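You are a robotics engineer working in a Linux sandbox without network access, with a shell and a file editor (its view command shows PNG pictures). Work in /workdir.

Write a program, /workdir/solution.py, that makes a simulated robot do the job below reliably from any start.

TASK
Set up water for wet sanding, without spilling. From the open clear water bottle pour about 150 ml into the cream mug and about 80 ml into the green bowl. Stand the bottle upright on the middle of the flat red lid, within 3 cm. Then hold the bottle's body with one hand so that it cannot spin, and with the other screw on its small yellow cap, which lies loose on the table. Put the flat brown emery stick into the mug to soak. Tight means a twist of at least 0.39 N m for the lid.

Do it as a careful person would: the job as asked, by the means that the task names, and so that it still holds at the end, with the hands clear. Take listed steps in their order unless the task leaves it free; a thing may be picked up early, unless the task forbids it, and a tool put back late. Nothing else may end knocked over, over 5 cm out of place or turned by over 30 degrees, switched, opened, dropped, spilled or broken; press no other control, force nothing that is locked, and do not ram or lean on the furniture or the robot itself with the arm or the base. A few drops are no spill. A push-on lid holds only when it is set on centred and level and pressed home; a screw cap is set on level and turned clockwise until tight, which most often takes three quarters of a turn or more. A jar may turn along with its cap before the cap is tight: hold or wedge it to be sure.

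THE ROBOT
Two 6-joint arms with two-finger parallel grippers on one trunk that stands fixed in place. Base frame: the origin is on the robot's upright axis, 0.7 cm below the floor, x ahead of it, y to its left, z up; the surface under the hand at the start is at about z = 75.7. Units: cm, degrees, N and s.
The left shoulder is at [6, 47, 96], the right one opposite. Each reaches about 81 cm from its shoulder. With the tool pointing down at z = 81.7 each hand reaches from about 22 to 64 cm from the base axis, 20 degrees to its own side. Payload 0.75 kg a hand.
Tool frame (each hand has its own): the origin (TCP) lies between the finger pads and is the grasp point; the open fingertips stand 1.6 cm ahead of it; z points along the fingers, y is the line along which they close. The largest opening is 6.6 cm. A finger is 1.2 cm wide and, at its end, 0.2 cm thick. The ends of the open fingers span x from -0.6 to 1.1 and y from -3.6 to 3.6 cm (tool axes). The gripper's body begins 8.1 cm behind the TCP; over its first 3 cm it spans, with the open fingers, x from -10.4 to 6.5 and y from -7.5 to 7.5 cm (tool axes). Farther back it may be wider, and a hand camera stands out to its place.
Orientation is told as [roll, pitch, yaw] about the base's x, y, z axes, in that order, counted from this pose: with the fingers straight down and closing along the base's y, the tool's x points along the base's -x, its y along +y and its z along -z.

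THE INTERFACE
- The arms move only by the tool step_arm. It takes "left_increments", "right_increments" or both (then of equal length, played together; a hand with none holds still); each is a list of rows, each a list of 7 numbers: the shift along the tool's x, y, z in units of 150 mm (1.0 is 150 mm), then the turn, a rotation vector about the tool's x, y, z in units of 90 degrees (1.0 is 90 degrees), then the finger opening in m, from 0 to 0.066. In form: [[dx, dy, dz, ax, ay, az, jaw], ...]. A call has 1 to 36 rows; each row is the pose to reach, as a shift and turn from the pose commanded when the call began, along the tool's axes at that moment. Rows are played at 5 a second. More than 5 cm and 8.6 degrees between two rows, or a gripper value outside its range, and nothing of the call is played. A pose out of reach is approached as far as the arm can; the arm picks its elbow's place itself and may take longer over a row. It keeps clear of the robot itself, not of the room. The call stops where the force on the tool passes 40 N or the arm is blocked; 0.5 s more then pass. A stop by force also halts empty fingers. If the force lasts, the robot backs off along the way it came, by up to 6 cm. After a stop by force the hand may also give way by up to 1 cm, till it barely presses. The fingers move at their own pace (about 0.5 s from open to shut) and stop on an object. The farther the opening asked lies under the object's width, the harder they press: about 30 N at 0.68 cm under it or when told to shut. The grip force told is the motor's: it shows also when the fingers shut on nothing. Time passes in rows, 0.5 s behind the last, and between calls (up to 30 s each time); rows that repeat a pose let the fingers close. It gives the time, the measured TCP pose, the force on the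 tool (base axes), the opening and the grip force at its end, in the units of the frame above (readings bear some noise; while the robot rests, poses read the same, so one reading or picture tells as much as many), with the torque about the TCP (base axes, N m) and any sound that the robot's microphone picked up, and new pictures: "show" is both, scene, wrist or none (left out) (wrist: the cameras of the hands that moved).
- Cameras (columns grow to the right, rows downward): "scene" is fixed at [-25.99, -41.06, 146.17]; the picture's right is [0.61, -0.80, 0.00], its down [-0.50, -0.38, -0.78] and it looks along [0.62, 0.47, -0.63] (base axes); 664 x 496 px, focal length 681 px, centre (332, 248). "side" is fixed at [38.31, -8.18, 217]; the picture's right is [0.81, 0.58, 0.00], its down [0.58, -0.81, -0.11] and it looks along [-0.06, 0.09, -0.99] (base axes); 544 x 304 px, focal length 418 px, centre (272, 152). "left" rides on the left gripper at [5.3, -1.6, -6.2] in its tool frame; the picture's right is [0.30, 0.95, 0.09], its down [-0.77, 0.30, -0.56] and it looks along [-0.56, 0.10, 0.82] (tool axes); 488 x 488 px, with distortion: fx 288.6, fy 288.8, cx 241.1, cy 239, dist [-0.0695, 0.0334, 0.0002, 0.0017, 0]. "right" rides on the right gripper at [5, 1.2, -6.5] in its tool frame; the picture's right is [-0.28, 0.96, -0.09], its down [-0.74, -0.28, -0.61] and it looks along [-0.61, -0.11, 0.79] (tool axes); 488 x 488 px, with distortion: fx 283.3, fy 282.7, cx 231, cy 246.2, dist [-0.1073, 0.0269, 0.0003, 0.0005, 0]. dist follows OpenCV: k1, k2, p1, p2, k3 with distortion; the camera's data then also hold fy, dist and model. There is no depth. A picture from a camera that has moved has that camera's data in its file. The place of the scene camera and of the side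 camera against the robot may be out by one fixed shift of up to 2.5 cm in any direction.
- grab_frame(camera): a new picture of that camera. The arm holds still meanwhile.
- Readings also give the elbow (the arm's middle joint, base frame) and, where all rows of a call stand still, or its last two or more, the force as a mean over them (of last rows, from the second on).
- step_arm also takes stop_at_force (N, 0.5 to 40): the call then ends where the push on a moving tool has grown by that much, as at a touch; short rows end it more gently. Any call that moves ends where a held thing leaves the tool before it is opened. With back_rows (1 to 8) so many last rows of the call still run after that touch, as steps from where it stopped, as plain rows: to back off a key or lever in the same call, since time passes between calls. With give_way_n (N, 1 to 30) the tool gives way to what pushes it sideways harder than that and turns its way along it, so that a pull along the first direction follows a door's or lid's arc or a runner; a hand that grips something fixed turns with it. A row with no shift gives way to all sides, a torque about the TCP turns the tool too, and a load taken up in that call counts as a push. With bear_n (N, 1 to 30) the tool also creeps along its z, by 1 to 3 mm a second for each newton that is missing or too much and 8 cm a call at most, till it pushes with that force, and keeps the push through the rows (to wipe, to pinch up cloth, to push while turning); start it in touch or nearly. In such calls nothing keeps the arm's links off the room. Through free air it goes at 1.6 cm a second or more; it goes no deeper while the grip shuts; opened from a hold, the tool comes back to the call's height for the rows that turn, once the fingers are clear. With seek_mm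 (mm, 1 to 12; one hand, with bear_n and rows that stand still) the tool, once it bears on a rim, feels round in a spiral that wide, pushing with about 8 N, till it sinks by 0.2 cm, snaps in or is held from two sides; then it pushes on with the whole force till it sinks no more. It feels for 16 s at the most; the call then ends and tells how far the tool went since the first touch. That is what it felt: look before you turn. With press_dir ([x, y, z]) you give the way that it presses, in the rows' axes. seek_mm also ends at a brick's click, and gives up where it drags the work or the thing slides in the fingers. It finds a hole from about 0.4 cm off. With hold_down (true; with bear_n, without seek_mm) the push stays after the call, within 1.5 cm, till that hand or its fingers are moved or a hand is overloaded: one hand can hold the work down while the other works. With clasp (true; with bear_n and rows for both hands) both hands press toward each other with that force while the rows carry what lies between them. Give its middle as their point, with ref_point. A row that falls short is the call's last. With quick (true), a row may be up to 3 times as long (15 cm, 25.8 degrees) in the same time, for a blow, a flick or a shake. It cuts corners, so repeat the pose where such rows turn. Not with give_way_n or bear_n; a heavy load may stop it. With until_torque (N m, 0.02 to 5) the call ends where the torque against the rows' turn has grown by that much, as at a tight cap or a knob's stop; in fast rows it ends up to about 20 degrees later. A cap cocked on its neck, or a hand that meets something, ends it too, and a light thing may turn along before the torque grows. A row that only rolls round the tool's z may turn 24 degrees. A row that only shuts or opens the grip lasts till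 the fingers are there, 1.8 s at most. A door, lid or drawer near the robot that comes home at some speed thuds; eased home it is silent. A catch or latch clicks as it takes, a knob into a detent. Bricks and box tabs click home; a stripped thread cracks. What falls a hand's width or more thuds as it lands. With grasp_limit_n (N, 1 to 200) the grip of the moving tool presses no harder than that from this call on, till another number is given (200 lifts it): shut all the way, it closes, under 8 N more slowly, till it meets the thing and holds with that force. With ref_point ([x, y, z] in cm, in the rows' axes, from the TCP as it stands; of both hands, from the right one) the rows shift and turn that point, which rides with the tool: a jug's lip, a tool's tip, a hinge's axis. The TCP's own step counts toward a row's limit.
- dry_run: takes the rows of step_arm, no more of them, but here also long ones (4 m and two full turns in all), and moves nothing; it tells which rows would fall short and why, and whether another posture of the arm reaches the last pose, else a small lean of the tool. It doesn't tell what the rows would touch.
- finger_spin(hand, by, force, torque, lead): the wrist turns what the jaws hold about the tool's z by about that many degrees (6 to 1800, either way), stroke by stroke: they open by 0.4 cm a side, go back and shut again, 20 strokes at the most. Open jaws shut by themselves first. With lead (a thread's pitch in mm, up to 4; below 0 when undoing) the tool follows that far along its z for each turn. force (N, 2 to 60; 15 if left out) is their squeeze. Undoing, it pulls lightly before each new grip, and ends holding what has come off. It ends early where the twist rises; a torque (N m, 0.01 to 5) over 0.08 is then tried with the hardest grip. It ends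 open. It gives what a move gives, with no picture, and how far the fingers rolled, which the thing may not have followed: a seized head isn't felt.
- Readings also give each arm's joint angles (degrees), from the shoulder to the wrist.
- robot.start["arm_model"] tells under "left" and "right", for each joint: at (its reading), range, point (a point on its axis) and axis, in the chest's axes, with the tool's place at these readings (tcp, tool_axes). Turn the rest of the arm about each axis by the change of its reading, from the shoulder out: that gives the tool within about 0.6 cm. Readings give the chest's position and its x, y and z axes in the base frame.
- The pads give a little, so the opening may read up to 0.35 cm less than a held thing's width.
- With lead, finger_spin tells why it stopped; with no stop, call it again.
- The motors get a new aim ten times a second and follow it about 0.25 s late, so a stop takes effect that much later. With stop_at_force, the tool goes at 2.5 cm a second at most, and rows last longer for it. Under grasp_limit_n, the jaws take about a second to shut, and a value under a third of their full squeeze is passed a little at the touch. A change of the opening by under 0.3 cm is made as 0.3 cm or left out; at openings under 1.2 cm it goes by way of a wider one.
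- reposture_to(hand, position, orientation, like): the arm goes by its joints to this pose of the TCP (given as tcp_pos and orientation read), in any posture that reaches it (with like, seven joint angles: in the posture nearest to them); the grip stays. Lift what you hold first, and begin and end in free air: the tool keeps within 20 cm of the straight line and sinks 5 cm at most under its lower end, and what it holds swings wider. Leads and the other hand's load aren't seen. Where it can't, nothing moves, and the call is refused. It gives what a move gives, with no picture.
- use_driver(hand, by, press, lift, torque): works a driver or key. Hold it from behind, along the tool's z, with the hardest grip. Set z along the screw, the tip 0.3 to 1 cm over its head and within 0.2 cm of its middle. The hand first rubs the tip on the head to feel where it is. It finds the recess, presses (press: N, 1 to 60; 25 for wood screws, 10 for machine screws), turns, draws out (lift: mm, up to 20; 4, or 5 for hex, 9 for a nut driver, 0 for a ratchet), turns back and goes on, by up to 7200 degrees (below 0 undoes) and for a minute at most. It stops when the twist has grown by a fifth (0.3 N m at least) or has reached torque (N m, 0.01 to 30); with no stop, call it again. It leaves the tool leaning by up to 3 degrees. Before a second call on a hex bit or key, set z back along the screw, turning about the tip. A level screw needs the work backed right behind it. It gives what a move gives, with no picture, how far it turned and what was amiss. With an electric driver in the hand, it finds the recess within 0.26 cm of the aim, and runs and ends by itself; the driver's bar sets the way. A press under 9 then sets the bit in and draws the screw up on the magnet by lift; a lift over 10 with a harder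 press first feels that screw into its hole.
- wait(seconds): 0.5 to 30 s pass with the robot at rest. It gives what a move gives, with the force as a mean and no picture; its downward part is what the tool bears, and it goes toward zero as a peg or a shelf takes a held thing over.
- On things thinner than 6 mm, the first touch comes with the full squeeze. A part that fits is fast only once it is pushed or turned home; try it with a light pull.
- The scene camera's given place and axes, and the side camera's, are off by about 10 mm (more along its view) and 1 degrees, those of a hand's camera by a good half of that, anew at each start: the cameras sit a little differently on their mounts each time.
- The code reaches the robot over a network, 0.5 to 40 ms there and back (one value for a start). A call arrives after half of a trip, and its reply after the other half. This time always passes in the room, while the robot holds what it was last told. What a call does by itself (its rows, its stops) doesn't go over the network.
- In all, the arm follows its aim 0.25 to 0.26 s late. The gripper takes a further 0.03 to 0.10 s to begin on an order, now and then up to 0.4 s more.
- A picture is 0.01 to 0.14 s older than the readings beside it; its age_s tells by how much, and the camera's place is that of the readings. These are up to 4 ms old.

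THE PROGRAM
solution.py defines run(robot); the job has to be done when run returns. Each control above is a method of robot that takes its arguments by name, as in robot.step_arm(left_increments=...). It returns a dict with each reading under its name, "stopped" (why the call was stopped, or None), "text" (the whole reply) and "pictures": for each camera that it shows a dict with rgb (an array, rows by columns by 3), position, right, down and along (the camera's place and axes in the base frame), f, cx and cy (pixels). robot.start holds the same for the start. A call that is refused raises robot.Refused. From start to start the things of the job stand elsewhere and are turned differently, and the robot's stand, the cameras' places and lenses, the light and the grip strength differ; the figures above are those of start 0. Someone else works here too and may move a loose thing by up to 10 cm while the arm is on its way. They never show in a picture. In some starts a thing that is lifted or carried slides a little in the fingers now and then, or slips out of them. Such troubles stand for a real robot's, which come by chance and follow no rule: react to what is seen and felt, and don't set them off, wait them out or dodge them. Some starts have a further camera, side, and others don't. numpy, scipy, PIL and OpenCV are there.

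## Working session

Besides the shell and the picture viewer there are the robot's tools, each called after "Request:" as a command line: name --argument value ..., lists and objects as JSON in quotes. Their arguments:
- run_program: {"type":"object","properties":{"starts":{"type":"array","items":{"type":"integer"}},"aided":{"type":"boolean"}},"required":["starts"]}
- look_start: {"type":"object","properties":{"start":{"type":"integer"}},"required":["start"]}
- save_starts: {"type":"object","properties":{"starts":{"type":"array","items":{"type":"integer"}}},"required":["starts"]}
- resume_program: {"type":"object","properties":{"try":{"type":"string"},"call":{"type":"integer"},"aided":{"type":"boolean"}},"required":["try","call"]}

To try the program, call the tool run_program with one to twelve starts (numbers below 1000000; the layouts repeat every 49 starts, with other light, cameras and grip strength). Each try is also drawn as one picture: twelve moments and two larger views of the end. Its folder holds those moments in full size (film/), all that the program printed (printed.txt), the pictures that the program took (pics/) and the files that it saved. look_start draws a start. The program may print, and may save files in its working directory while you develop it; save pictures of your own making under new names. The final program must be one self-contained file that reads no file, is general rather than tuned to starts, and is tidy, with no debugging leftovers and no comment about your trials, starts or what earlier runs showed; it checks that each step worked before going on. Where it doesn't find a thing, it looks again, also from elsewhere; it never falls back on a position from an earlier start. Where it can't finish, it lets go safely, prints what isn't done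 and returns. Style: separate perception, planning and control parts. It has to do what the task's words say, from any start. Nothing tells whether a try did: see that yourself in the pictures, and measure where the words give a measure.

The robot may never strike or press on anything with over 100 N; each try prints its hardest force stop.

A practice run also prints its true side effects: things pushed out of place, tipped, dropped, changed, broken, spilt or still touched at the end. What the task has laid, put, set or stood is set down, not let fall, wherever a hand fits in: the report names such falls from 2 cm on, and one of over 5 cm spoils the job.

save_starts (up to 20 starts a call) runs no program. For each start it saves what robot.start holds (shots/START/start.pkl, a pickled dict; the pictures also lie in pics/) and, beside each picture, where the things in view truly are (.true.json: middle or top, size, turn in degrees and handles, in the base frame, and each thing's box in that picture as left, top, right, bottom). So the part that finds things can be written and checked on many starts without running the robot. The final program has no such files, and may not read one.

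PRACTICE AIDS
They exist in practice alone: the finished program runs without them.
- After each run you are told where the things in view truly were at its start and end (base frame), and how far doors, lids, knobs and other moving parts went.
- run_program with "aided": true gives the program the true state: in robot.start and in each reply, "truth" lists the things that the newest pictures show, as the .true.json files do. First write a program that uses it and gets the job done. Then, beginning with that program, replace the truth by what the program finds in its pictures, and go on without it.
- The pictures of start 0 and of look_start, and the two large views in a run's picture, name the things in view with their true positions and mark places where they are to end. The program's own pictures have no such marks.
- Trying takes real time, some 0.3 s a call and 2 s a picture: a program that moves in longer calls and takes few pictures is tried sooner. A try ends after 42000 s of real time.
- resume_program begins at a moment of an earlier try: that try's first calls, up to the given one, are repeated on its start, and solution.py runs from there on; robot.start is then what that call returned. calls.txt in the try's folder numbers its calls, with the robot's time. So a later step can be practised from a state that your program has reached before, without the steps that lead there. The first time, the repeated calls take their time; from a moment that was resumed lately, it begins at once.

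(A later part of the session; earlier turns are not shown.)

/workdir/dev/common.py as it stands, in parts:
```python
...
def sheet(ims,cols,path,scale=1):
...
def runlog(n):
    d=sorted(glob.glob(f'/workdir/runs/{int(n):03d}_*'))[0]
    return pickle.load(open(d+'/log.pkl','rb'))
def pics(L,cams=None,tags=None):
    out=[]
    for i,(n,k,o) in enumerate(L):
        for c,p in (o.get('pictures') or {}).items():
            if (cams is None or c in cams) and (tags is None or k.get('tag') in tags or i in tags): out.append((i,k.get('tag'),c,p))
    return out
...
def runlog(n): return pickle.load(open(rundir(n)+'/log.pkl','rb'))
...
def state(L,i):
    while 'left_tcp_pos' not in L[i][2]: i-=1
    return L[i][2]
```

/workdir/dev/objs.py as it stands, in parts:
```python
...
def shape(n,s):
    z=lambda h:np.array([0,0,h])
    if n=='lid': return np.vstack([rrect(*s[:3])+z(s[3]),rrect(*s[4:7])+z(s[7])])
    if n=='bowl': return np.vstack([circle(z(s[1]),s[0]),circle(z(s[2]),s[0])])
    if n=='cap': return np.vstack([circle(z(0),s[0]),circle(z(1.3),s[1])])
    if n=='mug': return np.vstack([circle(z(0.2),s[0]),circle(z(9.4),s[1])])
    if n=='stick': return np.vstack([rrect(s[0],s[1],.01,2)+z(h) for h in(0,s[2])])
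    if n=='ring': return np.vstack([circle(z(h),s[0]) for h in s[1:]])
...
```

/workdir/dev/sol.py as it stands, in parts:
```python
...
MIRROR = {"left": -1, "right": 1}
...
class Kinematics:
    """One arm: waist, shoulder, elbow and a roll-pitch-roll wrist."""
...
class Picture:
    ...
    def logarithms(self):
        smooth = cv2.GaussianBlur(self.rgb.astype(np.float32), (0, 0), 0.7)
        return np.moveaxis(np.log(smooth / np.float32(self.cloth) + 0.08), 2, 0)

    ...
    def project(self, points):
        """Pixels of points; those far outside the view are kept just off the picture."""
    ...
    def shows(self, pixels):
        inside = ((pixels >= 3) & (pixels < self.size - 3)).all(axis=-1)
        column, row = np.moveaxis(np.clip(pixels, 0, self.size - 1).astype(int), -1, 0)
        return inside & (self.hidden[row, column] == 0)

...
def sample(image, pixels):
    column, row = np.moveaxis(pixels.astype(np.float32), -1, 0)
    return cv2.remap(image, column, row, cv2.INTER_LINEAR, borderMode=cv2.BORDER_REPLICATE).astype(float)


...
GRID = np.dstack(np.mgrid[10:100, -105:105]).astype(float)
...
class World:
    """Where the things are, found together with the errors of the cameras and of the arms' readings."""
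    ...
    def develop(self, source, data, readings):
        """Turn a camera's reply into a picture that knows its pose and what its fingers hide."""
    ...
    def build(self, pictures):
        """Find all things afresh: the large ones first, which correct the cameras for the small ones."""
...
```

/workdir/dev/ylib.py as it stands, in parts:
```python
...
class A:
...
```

View /workdir/tmp/a.png

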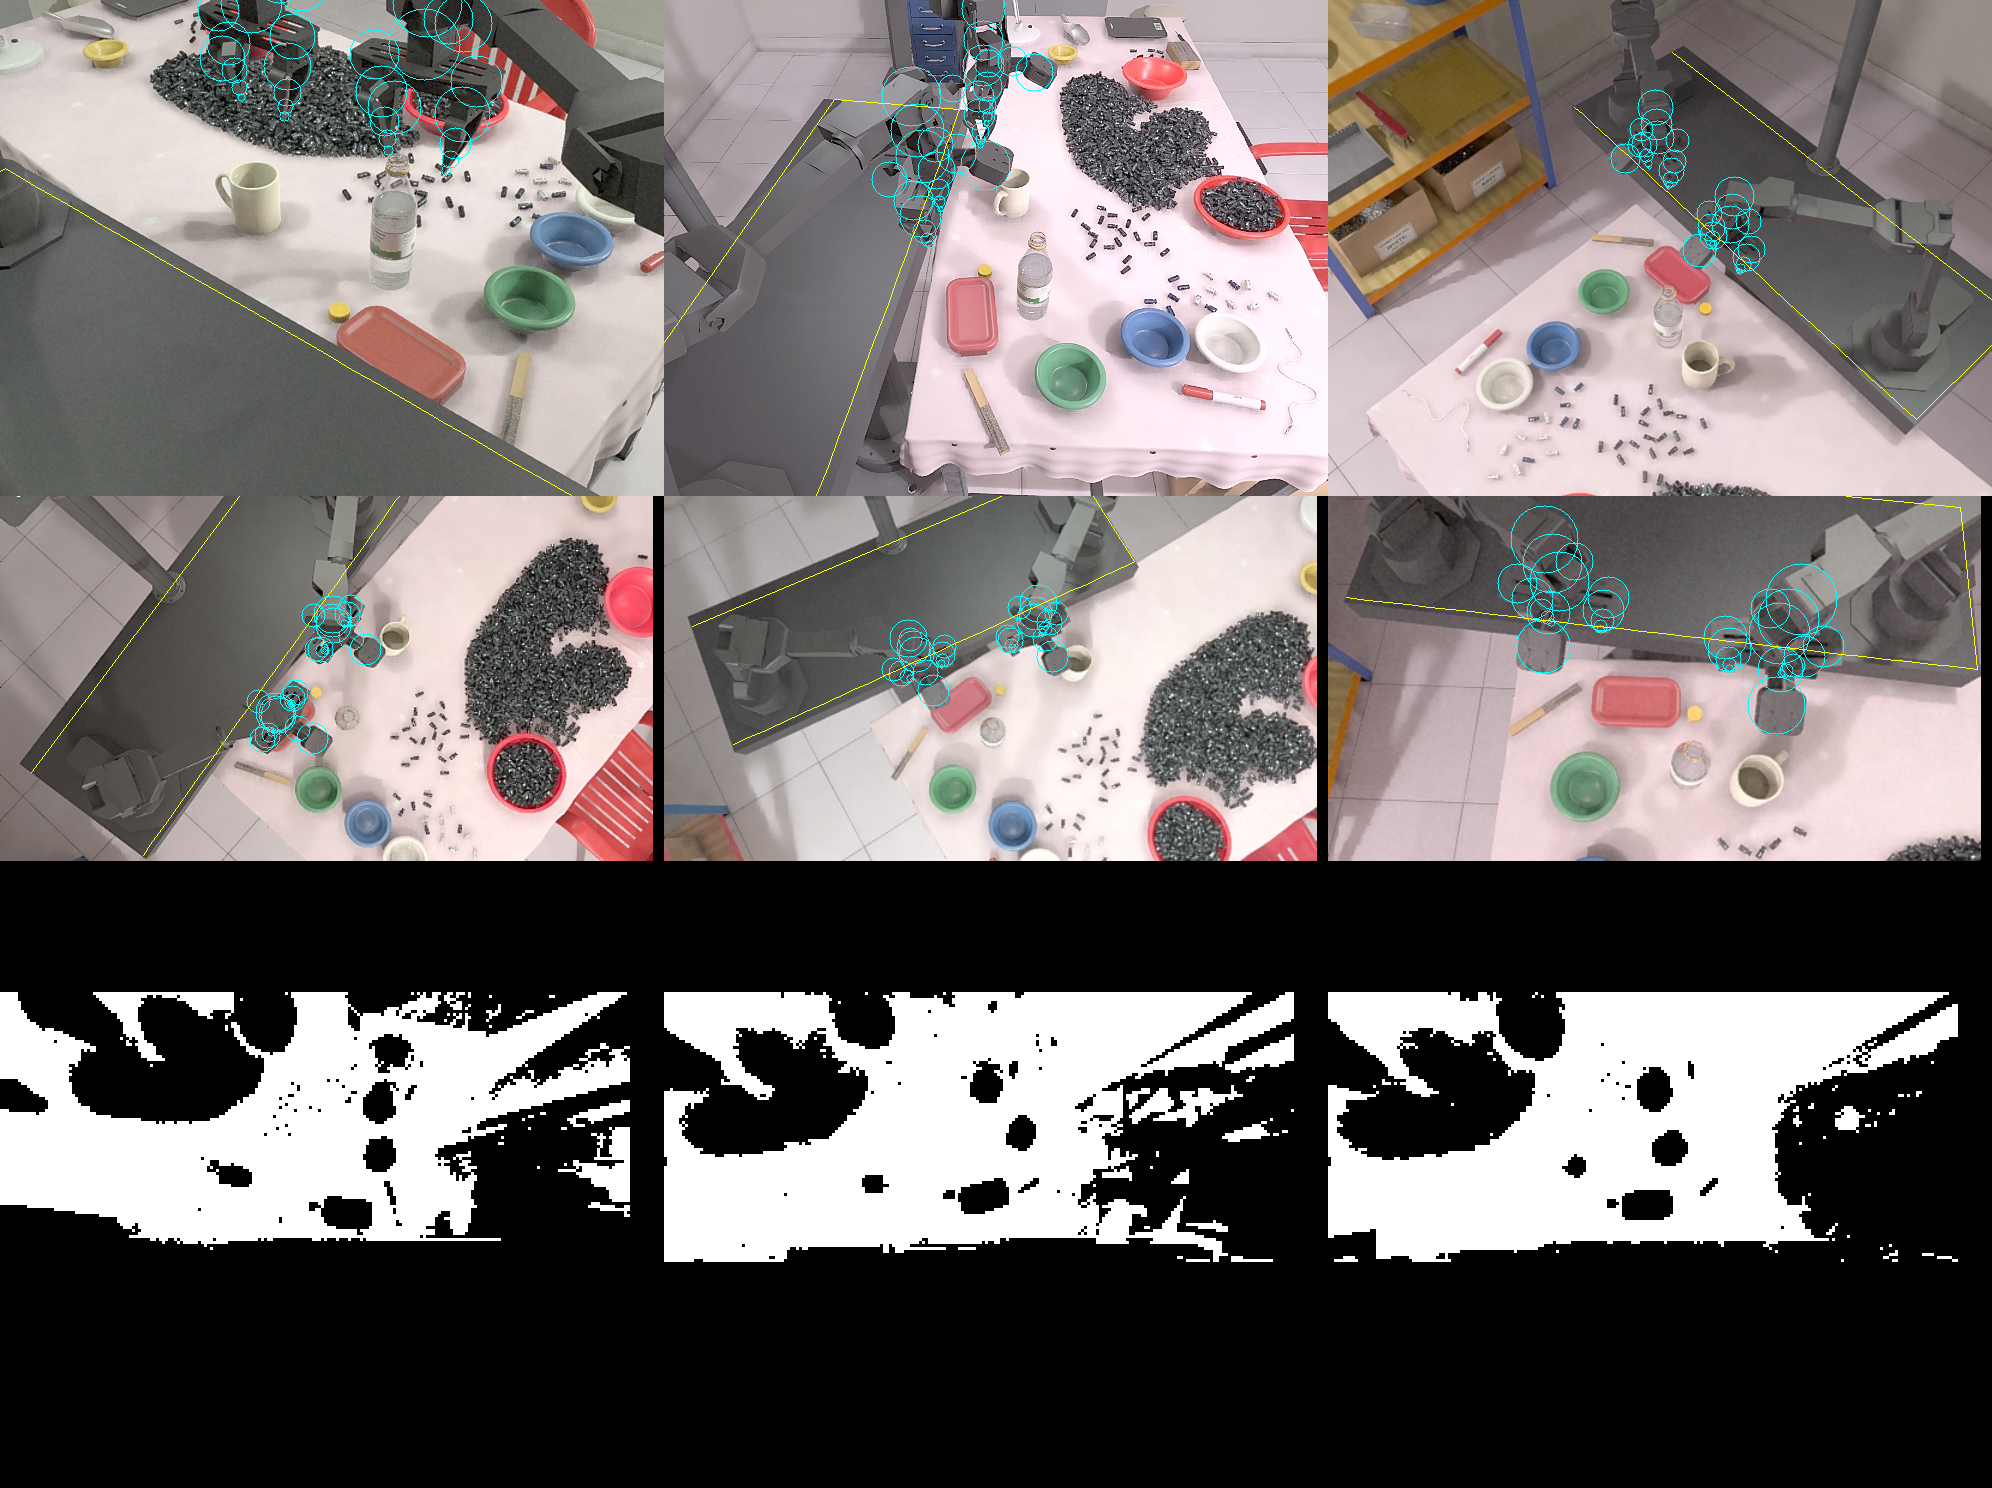

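```bash
cd /workdir/dev; cat > p7.py <<'E'
import sys,time,warnings; warnings.simplefilter('ignore')
from common import load,mugc,sheet,lab,pickle,runlog,pics,state
from sol import *
ims=[]
for r in('7_0','7_4','7_7'):
    L=runlog(r); st=L[0][2]; W=World(st,{h:Kinematics(h,st) for h in MIRROR}); A=pics(L)
    P=[W.develop(c,d,state(L,i)) for i,t,c,d in A[:4]+A[4::3]]; W.build(P)
    cells=np.dstack([GRID,np.full(GRID.shape[:2],W.table_height)]); S=[]
    for p in P:
        px=p.project(cells); v=sample(np.ascontiguousarray(np.moveaxis(p.logarithms(),0,2)),px); v=np.dstack([v[...,0]-v[...,1],v[...,1]-v[...,2],v[...,1]]); v[~p.shows(px)]=np.nan; S.append(v)
    M=np.nan_to_num(np.nanmedian(S,0))[::-1,::-1]
    for k,g in enumerate((900,900,150)): ims.append(cv2.resize(np.clip(128+M[...,k]*g,0,255).astype(np.uint8),None,fx=3,fy=3,interpolation=0))
sheet(ims,3,'../tmp/a.png')
E
python3 p7.py
```

```text
(no output)
```

View /workdir/tmp/a.png

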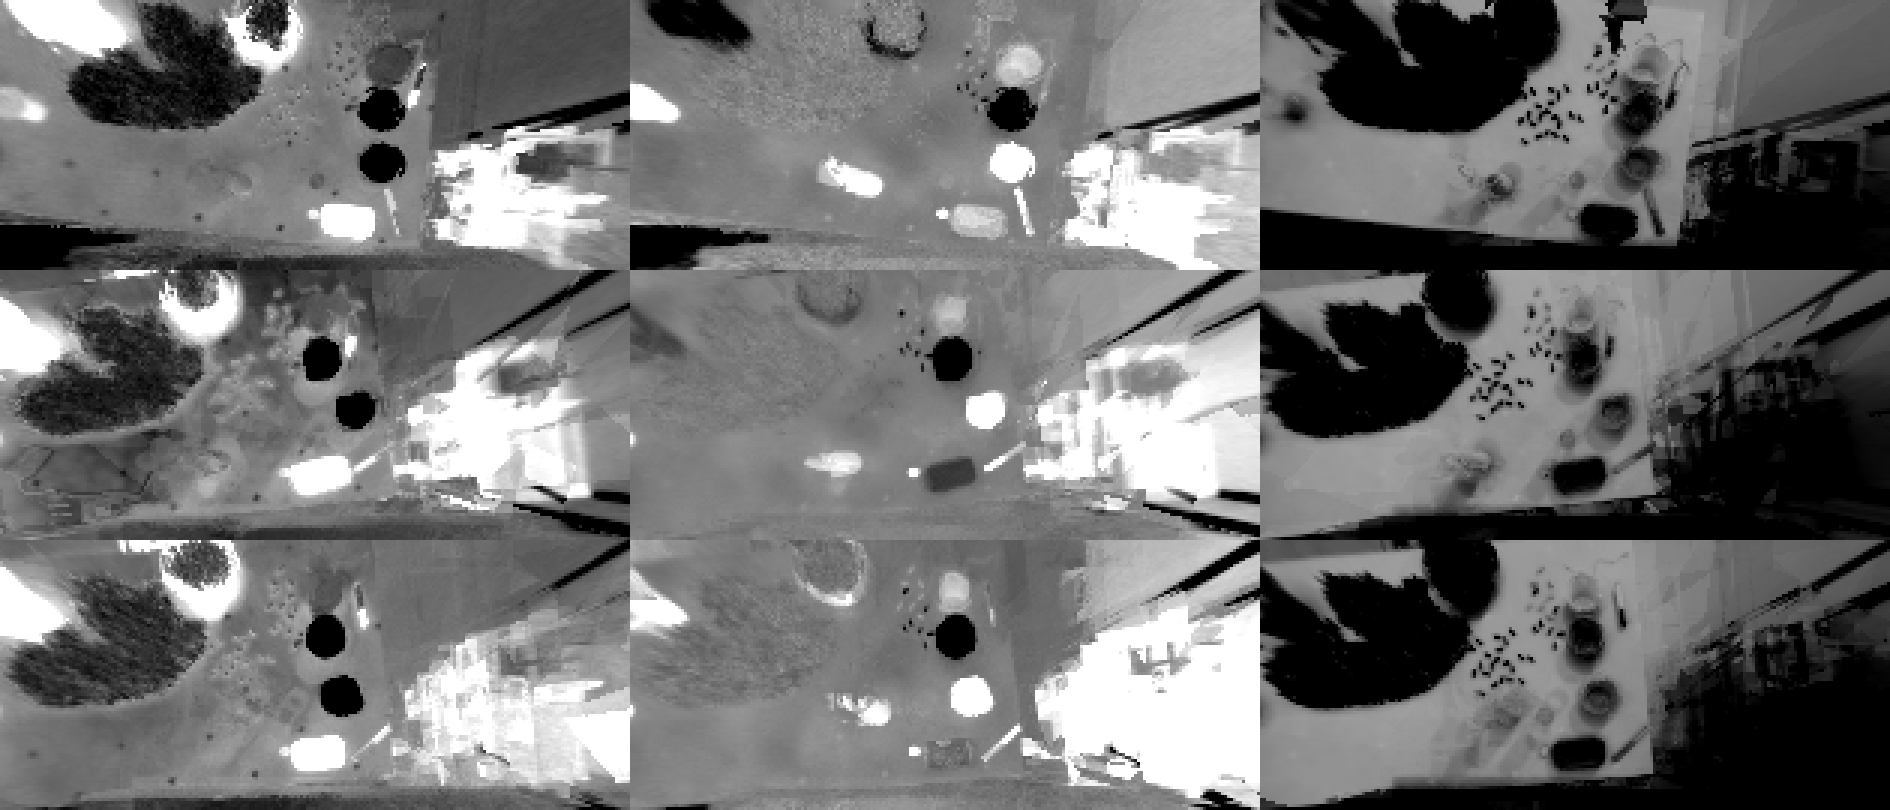

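```bash
cd /workdir && ls -la . src dev && cat src/00_head.py src/05_facts.py src/10_geometry.py
```

```text
.:
total 48
drwxr-xr-x  9 agent agent  4096 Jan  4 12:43 .
drwxr-xr-x 22 root  root   4096 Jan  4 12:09 ..
drwxr-xr-x  2 agent agent  4096 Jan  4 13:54 dev
drwxr-xr-x  2 agent agent  4096 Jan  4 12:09 pics
drwxr-xr-x 17 agent agent  4096 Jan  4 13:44 runs
drwxr-xr-x 62 agent agent  4096 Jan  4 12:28 shots
-rw-r--r--  1 agent agent 11327 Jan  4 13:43 solution.py
drwxr-xr-x  2 agent agent  4096 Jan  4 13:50 src
drwxr-xr-x  3 agent agent  4096 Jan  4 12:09 start0
drwxr-xr-x  2 agent agent  4096 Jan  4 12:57 tmp

dev:
total 81528
drwxr-xr-x 2 agent agent     4096 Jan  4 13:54 .
drwxr-xr-x 9 agent agent     4096 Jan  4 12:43 ..
-rw-r--r-- 1 agent agent     6170 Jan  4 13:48 common.py
-rw-r--r-- 1 agent agent      759 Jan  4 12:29 e1.py
-rw-r--r-- 1 agent agent      698 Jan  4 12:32 e2.py
-rw-r--r-- 1 agent agent      705 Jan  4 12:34 e3.py
-rw-r--r-- 1 agent agent     1089 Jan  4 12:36 e4.py
-rw-r--r-- 1 agent agent     1723 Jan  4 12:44 e5.py
-rw-r--r-- 1 agent agent     1356 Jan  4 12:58 e6.py
-rw-r--r-- 1 agent agent     1246 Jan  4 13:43 e7.py
-rw-r--r-- 1 agent agent      493 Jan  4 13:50 ed.py
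-rw-r--r-- 1 agent agent      837 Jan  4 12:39 edge.py
-rw-r--r-- 1 agent agent     6313 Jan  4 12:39 fing.pkl
-rw-r--r-- 1 agent agent     2652 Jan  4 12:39 fing.py
-rw-r--r-- 1 agent agent      612 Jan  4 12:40 fing2.py
-rw-r--r-- 1 agent agent      537 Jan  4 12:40 fing3.py
-rwxr-xr-x 1 agent agent       54 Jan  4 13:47 mk.sh
-rw-r--r-- 1 agent agent     5861 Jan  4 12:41 objs.py
-rw-r--r-- 1 agent agent   229497 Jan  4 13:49 p1.pkl
-rw-r--r-- 1 agent agent     1331 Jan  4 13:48 p1.py
-rw-r--r-- 1 agent agent     1053 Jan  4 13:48 p2.py
-rw-r--r-- 1 agent agent     1163 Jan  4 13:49 p3.py
-rw-r--r-- 1 agent agent      860 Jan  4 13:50 p4.py
-rw-r--r-- 1 agent agent     1668 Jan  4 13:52 p5.py
-rw-r--r-- 1 agent agent     1428 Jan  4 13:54 p6.py
-rw-r--r-- 1 agent agent      844 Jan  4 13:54 p7.py
-rw-r--r-- 1 agent agent      431 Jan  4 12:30 sh.py
-rw-r--r-- 1 agent agent    34508 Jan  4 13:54 sol.py
-rw-r--r-- 1 agent agent      265 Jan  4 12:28 t1.py
-rw-r--r-- 1 agent agent      620 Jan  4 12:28 t2.py
-rw-r--r-- 1 agent agent      623 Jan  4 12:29 t3.py
-rw-r--r-- 1 agent agent      434 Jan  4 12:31 t4.py
-rw-r--r-- 1 agent agent      561 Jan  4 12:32 t5.py
-rw-r--r-- 1 agent agent      441 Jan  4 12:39 t6.py
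-rw-r--r-- 1 agent agent      372 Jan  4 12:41 t7.py
-rw-r--r-- 1 agent agent     1952 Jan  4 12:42 t8.py
-rw-r--r-- 1 agent agent 83044222 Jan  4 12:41 views.pkl
-rw-r--r-- 1 agent agent     5909 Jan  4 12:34 xlib.py
-rw-r--r-- 1 agent agent     4414 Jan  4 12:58 ylib.py

src:
total 56
drwxr-xr-x 2 agent agent  4096 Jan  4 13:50 .
drwxr-xr-x 9 agent agent  4096 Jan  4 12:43 ..
-rw-r--r-- 1 agent agent   167 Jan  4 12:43 00_head.py
-rw-r--r-- 1 agent agent    22 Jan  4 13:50 05_facts.py
-rw-r--r-- 1 agent agent  5985 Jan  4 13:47 10_geometry.py
-rw-r--r-- 1 agent agent 15854 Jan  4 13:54 20_pictures.py
-rw-r--r-- 1 agent agent 12480 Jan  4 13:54 30_world.py
import copy
import itertools

import cv2
import numpy as np
from numpy.linalg import inv, norm
from scipy import ndimage
from scipy.spatial.transform import Rotation

NOMINAL_TABLE = 75.5

# ---------------------------------------------------------------- geometry

EX, EY, EZ = np.eye(3)
TOOL_DOWN = np.diag([-1.0, 1.0, -1.0])
MIRROR = {"left": -1, "right": 1}
OTHER = {"left": "right", "right": "left"}


class Failed(Exception):
    """A step of the job could not be done."""


def unit(v):
    v = np.asarray(v, float)
    return v / np.maximum(norm(v, axis=-1, keepdims=True), 1e-12)


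def turn(axis, degrees):
    """Rotation matrices about one axis, for one angle or an array of them."""
    x, y, z = unit(axis)
    k = np.array([[0, -z, y], [z, 0, -x], [-y, x, 0]])
    a = np.radians(degrees)[..., None, None]
    return np.eye(3) + np.sin(a) * k + (1 - np.cos(a)) * (k @ k)


def turn_by(vector):
    return Rotation.from_rotvec(vector, degrees=True).as_matrix()


def turn_of(matrix):
    return Rotation.from_matrix(matrix).as_rotvec(degrees=True)


def angle_between(a, b):
    return np.degrees(np.arctan2(norm(np.cross(a, b)), np.dot(a, b)))


def turn_onto(a, b):
    """The shortest rotation that takes direction a to direction b."""
    return turn(np.cross(a, b), angle_between(a, b))


def heading(v):
    return np.degrees(np.arctan2(v[1], v[0]))


def pose(position=(0, 0, 0), axes=np.eye(3)):
    position, axes = np.asarray(position, float), np.asarray(axes, float)
    out = np.zeros(np.broadcast_shapes(position.shape[:-1], axes.shape[:-2]) + (4, 4))
    out[..., :3, :3], out[..., :3, 3], out[..., 3, 3] = axes, position, 1
    return out


def small_pose(x):
    """The pose given by a shift and a rotation vector."""
    return pose(x[..., :3], turn_by(x[..., 3:6]))


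def small_vector(frame):
    return np.concatenate([frame[..., :3, 3], turn_of(frame[..., :3, :3])], axis=-1)


def shifted(frame, by):
    return pose(frame[..., :3, 3] + by, frame[..., :3, :3])


def carry(frame, points):
    """Points given in a frame (or in each of many), told in the frame's parent."""
    points = np.asarray(points, float)
    if points.ndim == 1:
        return frame[..., :3, :3] @ points + frame[..., :3, 3]
    return points @ np.swapaxes(frame[..., :3, :3], -1, -2) + frame[..., None, :3, 3]


def tool_axes(azimuth, pitch, roll=0.0):
    """Fingers toward an azimuth, pitched down; with no roll the hand camera is underneath."""
    return turn(EZ, azimuth) @ turn(EY, 90.0 + pitch) @ turn(EZ, roll)


def straight(a, b, step=2.0, step_degrees=5.0):
    """Poses on the straight way from a (left out) to b."""
    shift, spin = b[:3, 3] - a[:3, 3], turn_of(b[:3, :3] @ a[:3, :3].T)
    count = int(max(1, np.ceil(norm(shift) / step), np.ceil(norm(spin) / step_degrees)))
    t = np.arange(1, count + 1) / count
    return pose(a[:3, 3] + t[:, None] * shift, turn(spin, t * norm(spin)) @ a[:3, :3])


def through(frames, step=2.0, step_degrees=5.0):
    return np.concatenate([straight(a, b, step, step_degrees) for a, b in zip(frames, frames[1:])])


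def circle(radius, height, count=48):
    a = np.linspace(0, 2 * np.pi, count, endpoint=False)
    return np.c_[radius * np.cos(a), radius * np.sin(a), np.full(count, height)]


def rounded_box(half_length, half_width, radius, height):
    ring = circle(radius, height) @ turn(EZ, 1.0)
    return ring + np.sign(ring) * [half_length - radius, half_width - radius, 0]


def ramp(value, low, high):
    return np.clip((value - low) / (high - low), 0, 1)


class Kinematics:
    """One arm: waist, shoulder, elbow and a roll-pitch-roll wrist."""

    def __init__(self, side, start):
        model = start["arm_model"][side]
        points = np.array(model["point"])
        self.mirror = MIRROR[side]
        self.shoulder = points[1] + np.round(start["chest position"], 1)
        upper = points[3] - points[1]
        self.upper, self.fore = norm(upper), norm(points[5] - points[3])
        self.hand = norm(model["tcp"] - points[5])
        outward = turn(EZ, self.mirror * model["at"][0]) @ EX
        self.crook = np.degrees(np.arctan2(upper @ outward, upper[2])) - model["at"][1]
        self.low, self.high = np.delete(model["range"], 2, axis=0).T

    def links(self, q):
        """Elbow, wrist and tool pose for joint angles q."""
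        q, m = np.moveaxis(np.asarray(q, float), -1, 0), self.mirror
        waist = turn(EZ, m * q[0])
        elbow = self.shoulder + (waist @ turn(EY, q[1] + self.crook))[..., 2] * self.upper
        forearm = waist @ turn(EY, q[1] + q[2])
        wrist = elbow + forearm[..., 2] * self.fore
        axes = forearm @ turn(EZ, m * q[3]) @ turn(EY, q[4]) @ turn(EZ, m * q[5])
        return elbow, wrist, pose(wrist + axes[..., 2] * self.hand, axes)

    def forward(self, q):
        return self.links(q)[2]

    def inverse(self, tool, bend):
        """Joint angles with the wrist bent to the side `bend` (+1 or -1); NaN where out of reach."""
        axes = tool[..., :3, :3]
        x, y, z = np.moveaxis(tool[..., :3, 3] - axes[..., 2] * self.hand - self.shoulder, -1, 0)
        far = np.sqrt(x * x + y * y + z * z)
        waist, lean = np.degrees(np.arctan2(y, x)), np.degrees(np.arccos(z / far))
        with np.errstate(invalid="ignore"):
            upper = lean - np.degrees(np.arccos((self.upper**2 + far**2 - self.fore**2) / (2 * self.upper * far)))
            fore = lean + np.degrees(np.arccos((self.fore**2 + far**2 - self.upper**2) / (2 * self.fore * far)))
        w = np.swapaxes(turn(EZ, waist) @ turn(EY, fore), -1, -2) @ axes
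        first = np.degrees(np.arctan2(bend * w[..., 1, 2], bend * w[..., 0, 2]))
        pitch = bend * np.degrees(np.arccos(np.clip(w[..., 2, 2], -1, 1)))
        last = np.degrees(np.arctan2(bend * w[..., 2, 1], -bend * w[..., 2, 0]))
        m, shoulder = self.mirror, upper - self.crook
        return np.stack([m * waist, shoulder, fore - shoulder, m * first, pitch, m * last], axis=-1)

    def margin(self, q):
        """Degrees left to the nearest joint limit; very negative where out of reach."""
        return np.nan_to_num(np.minimum(q - self.low, self.high - q), nan=-99.0).min(axis=-1)
```

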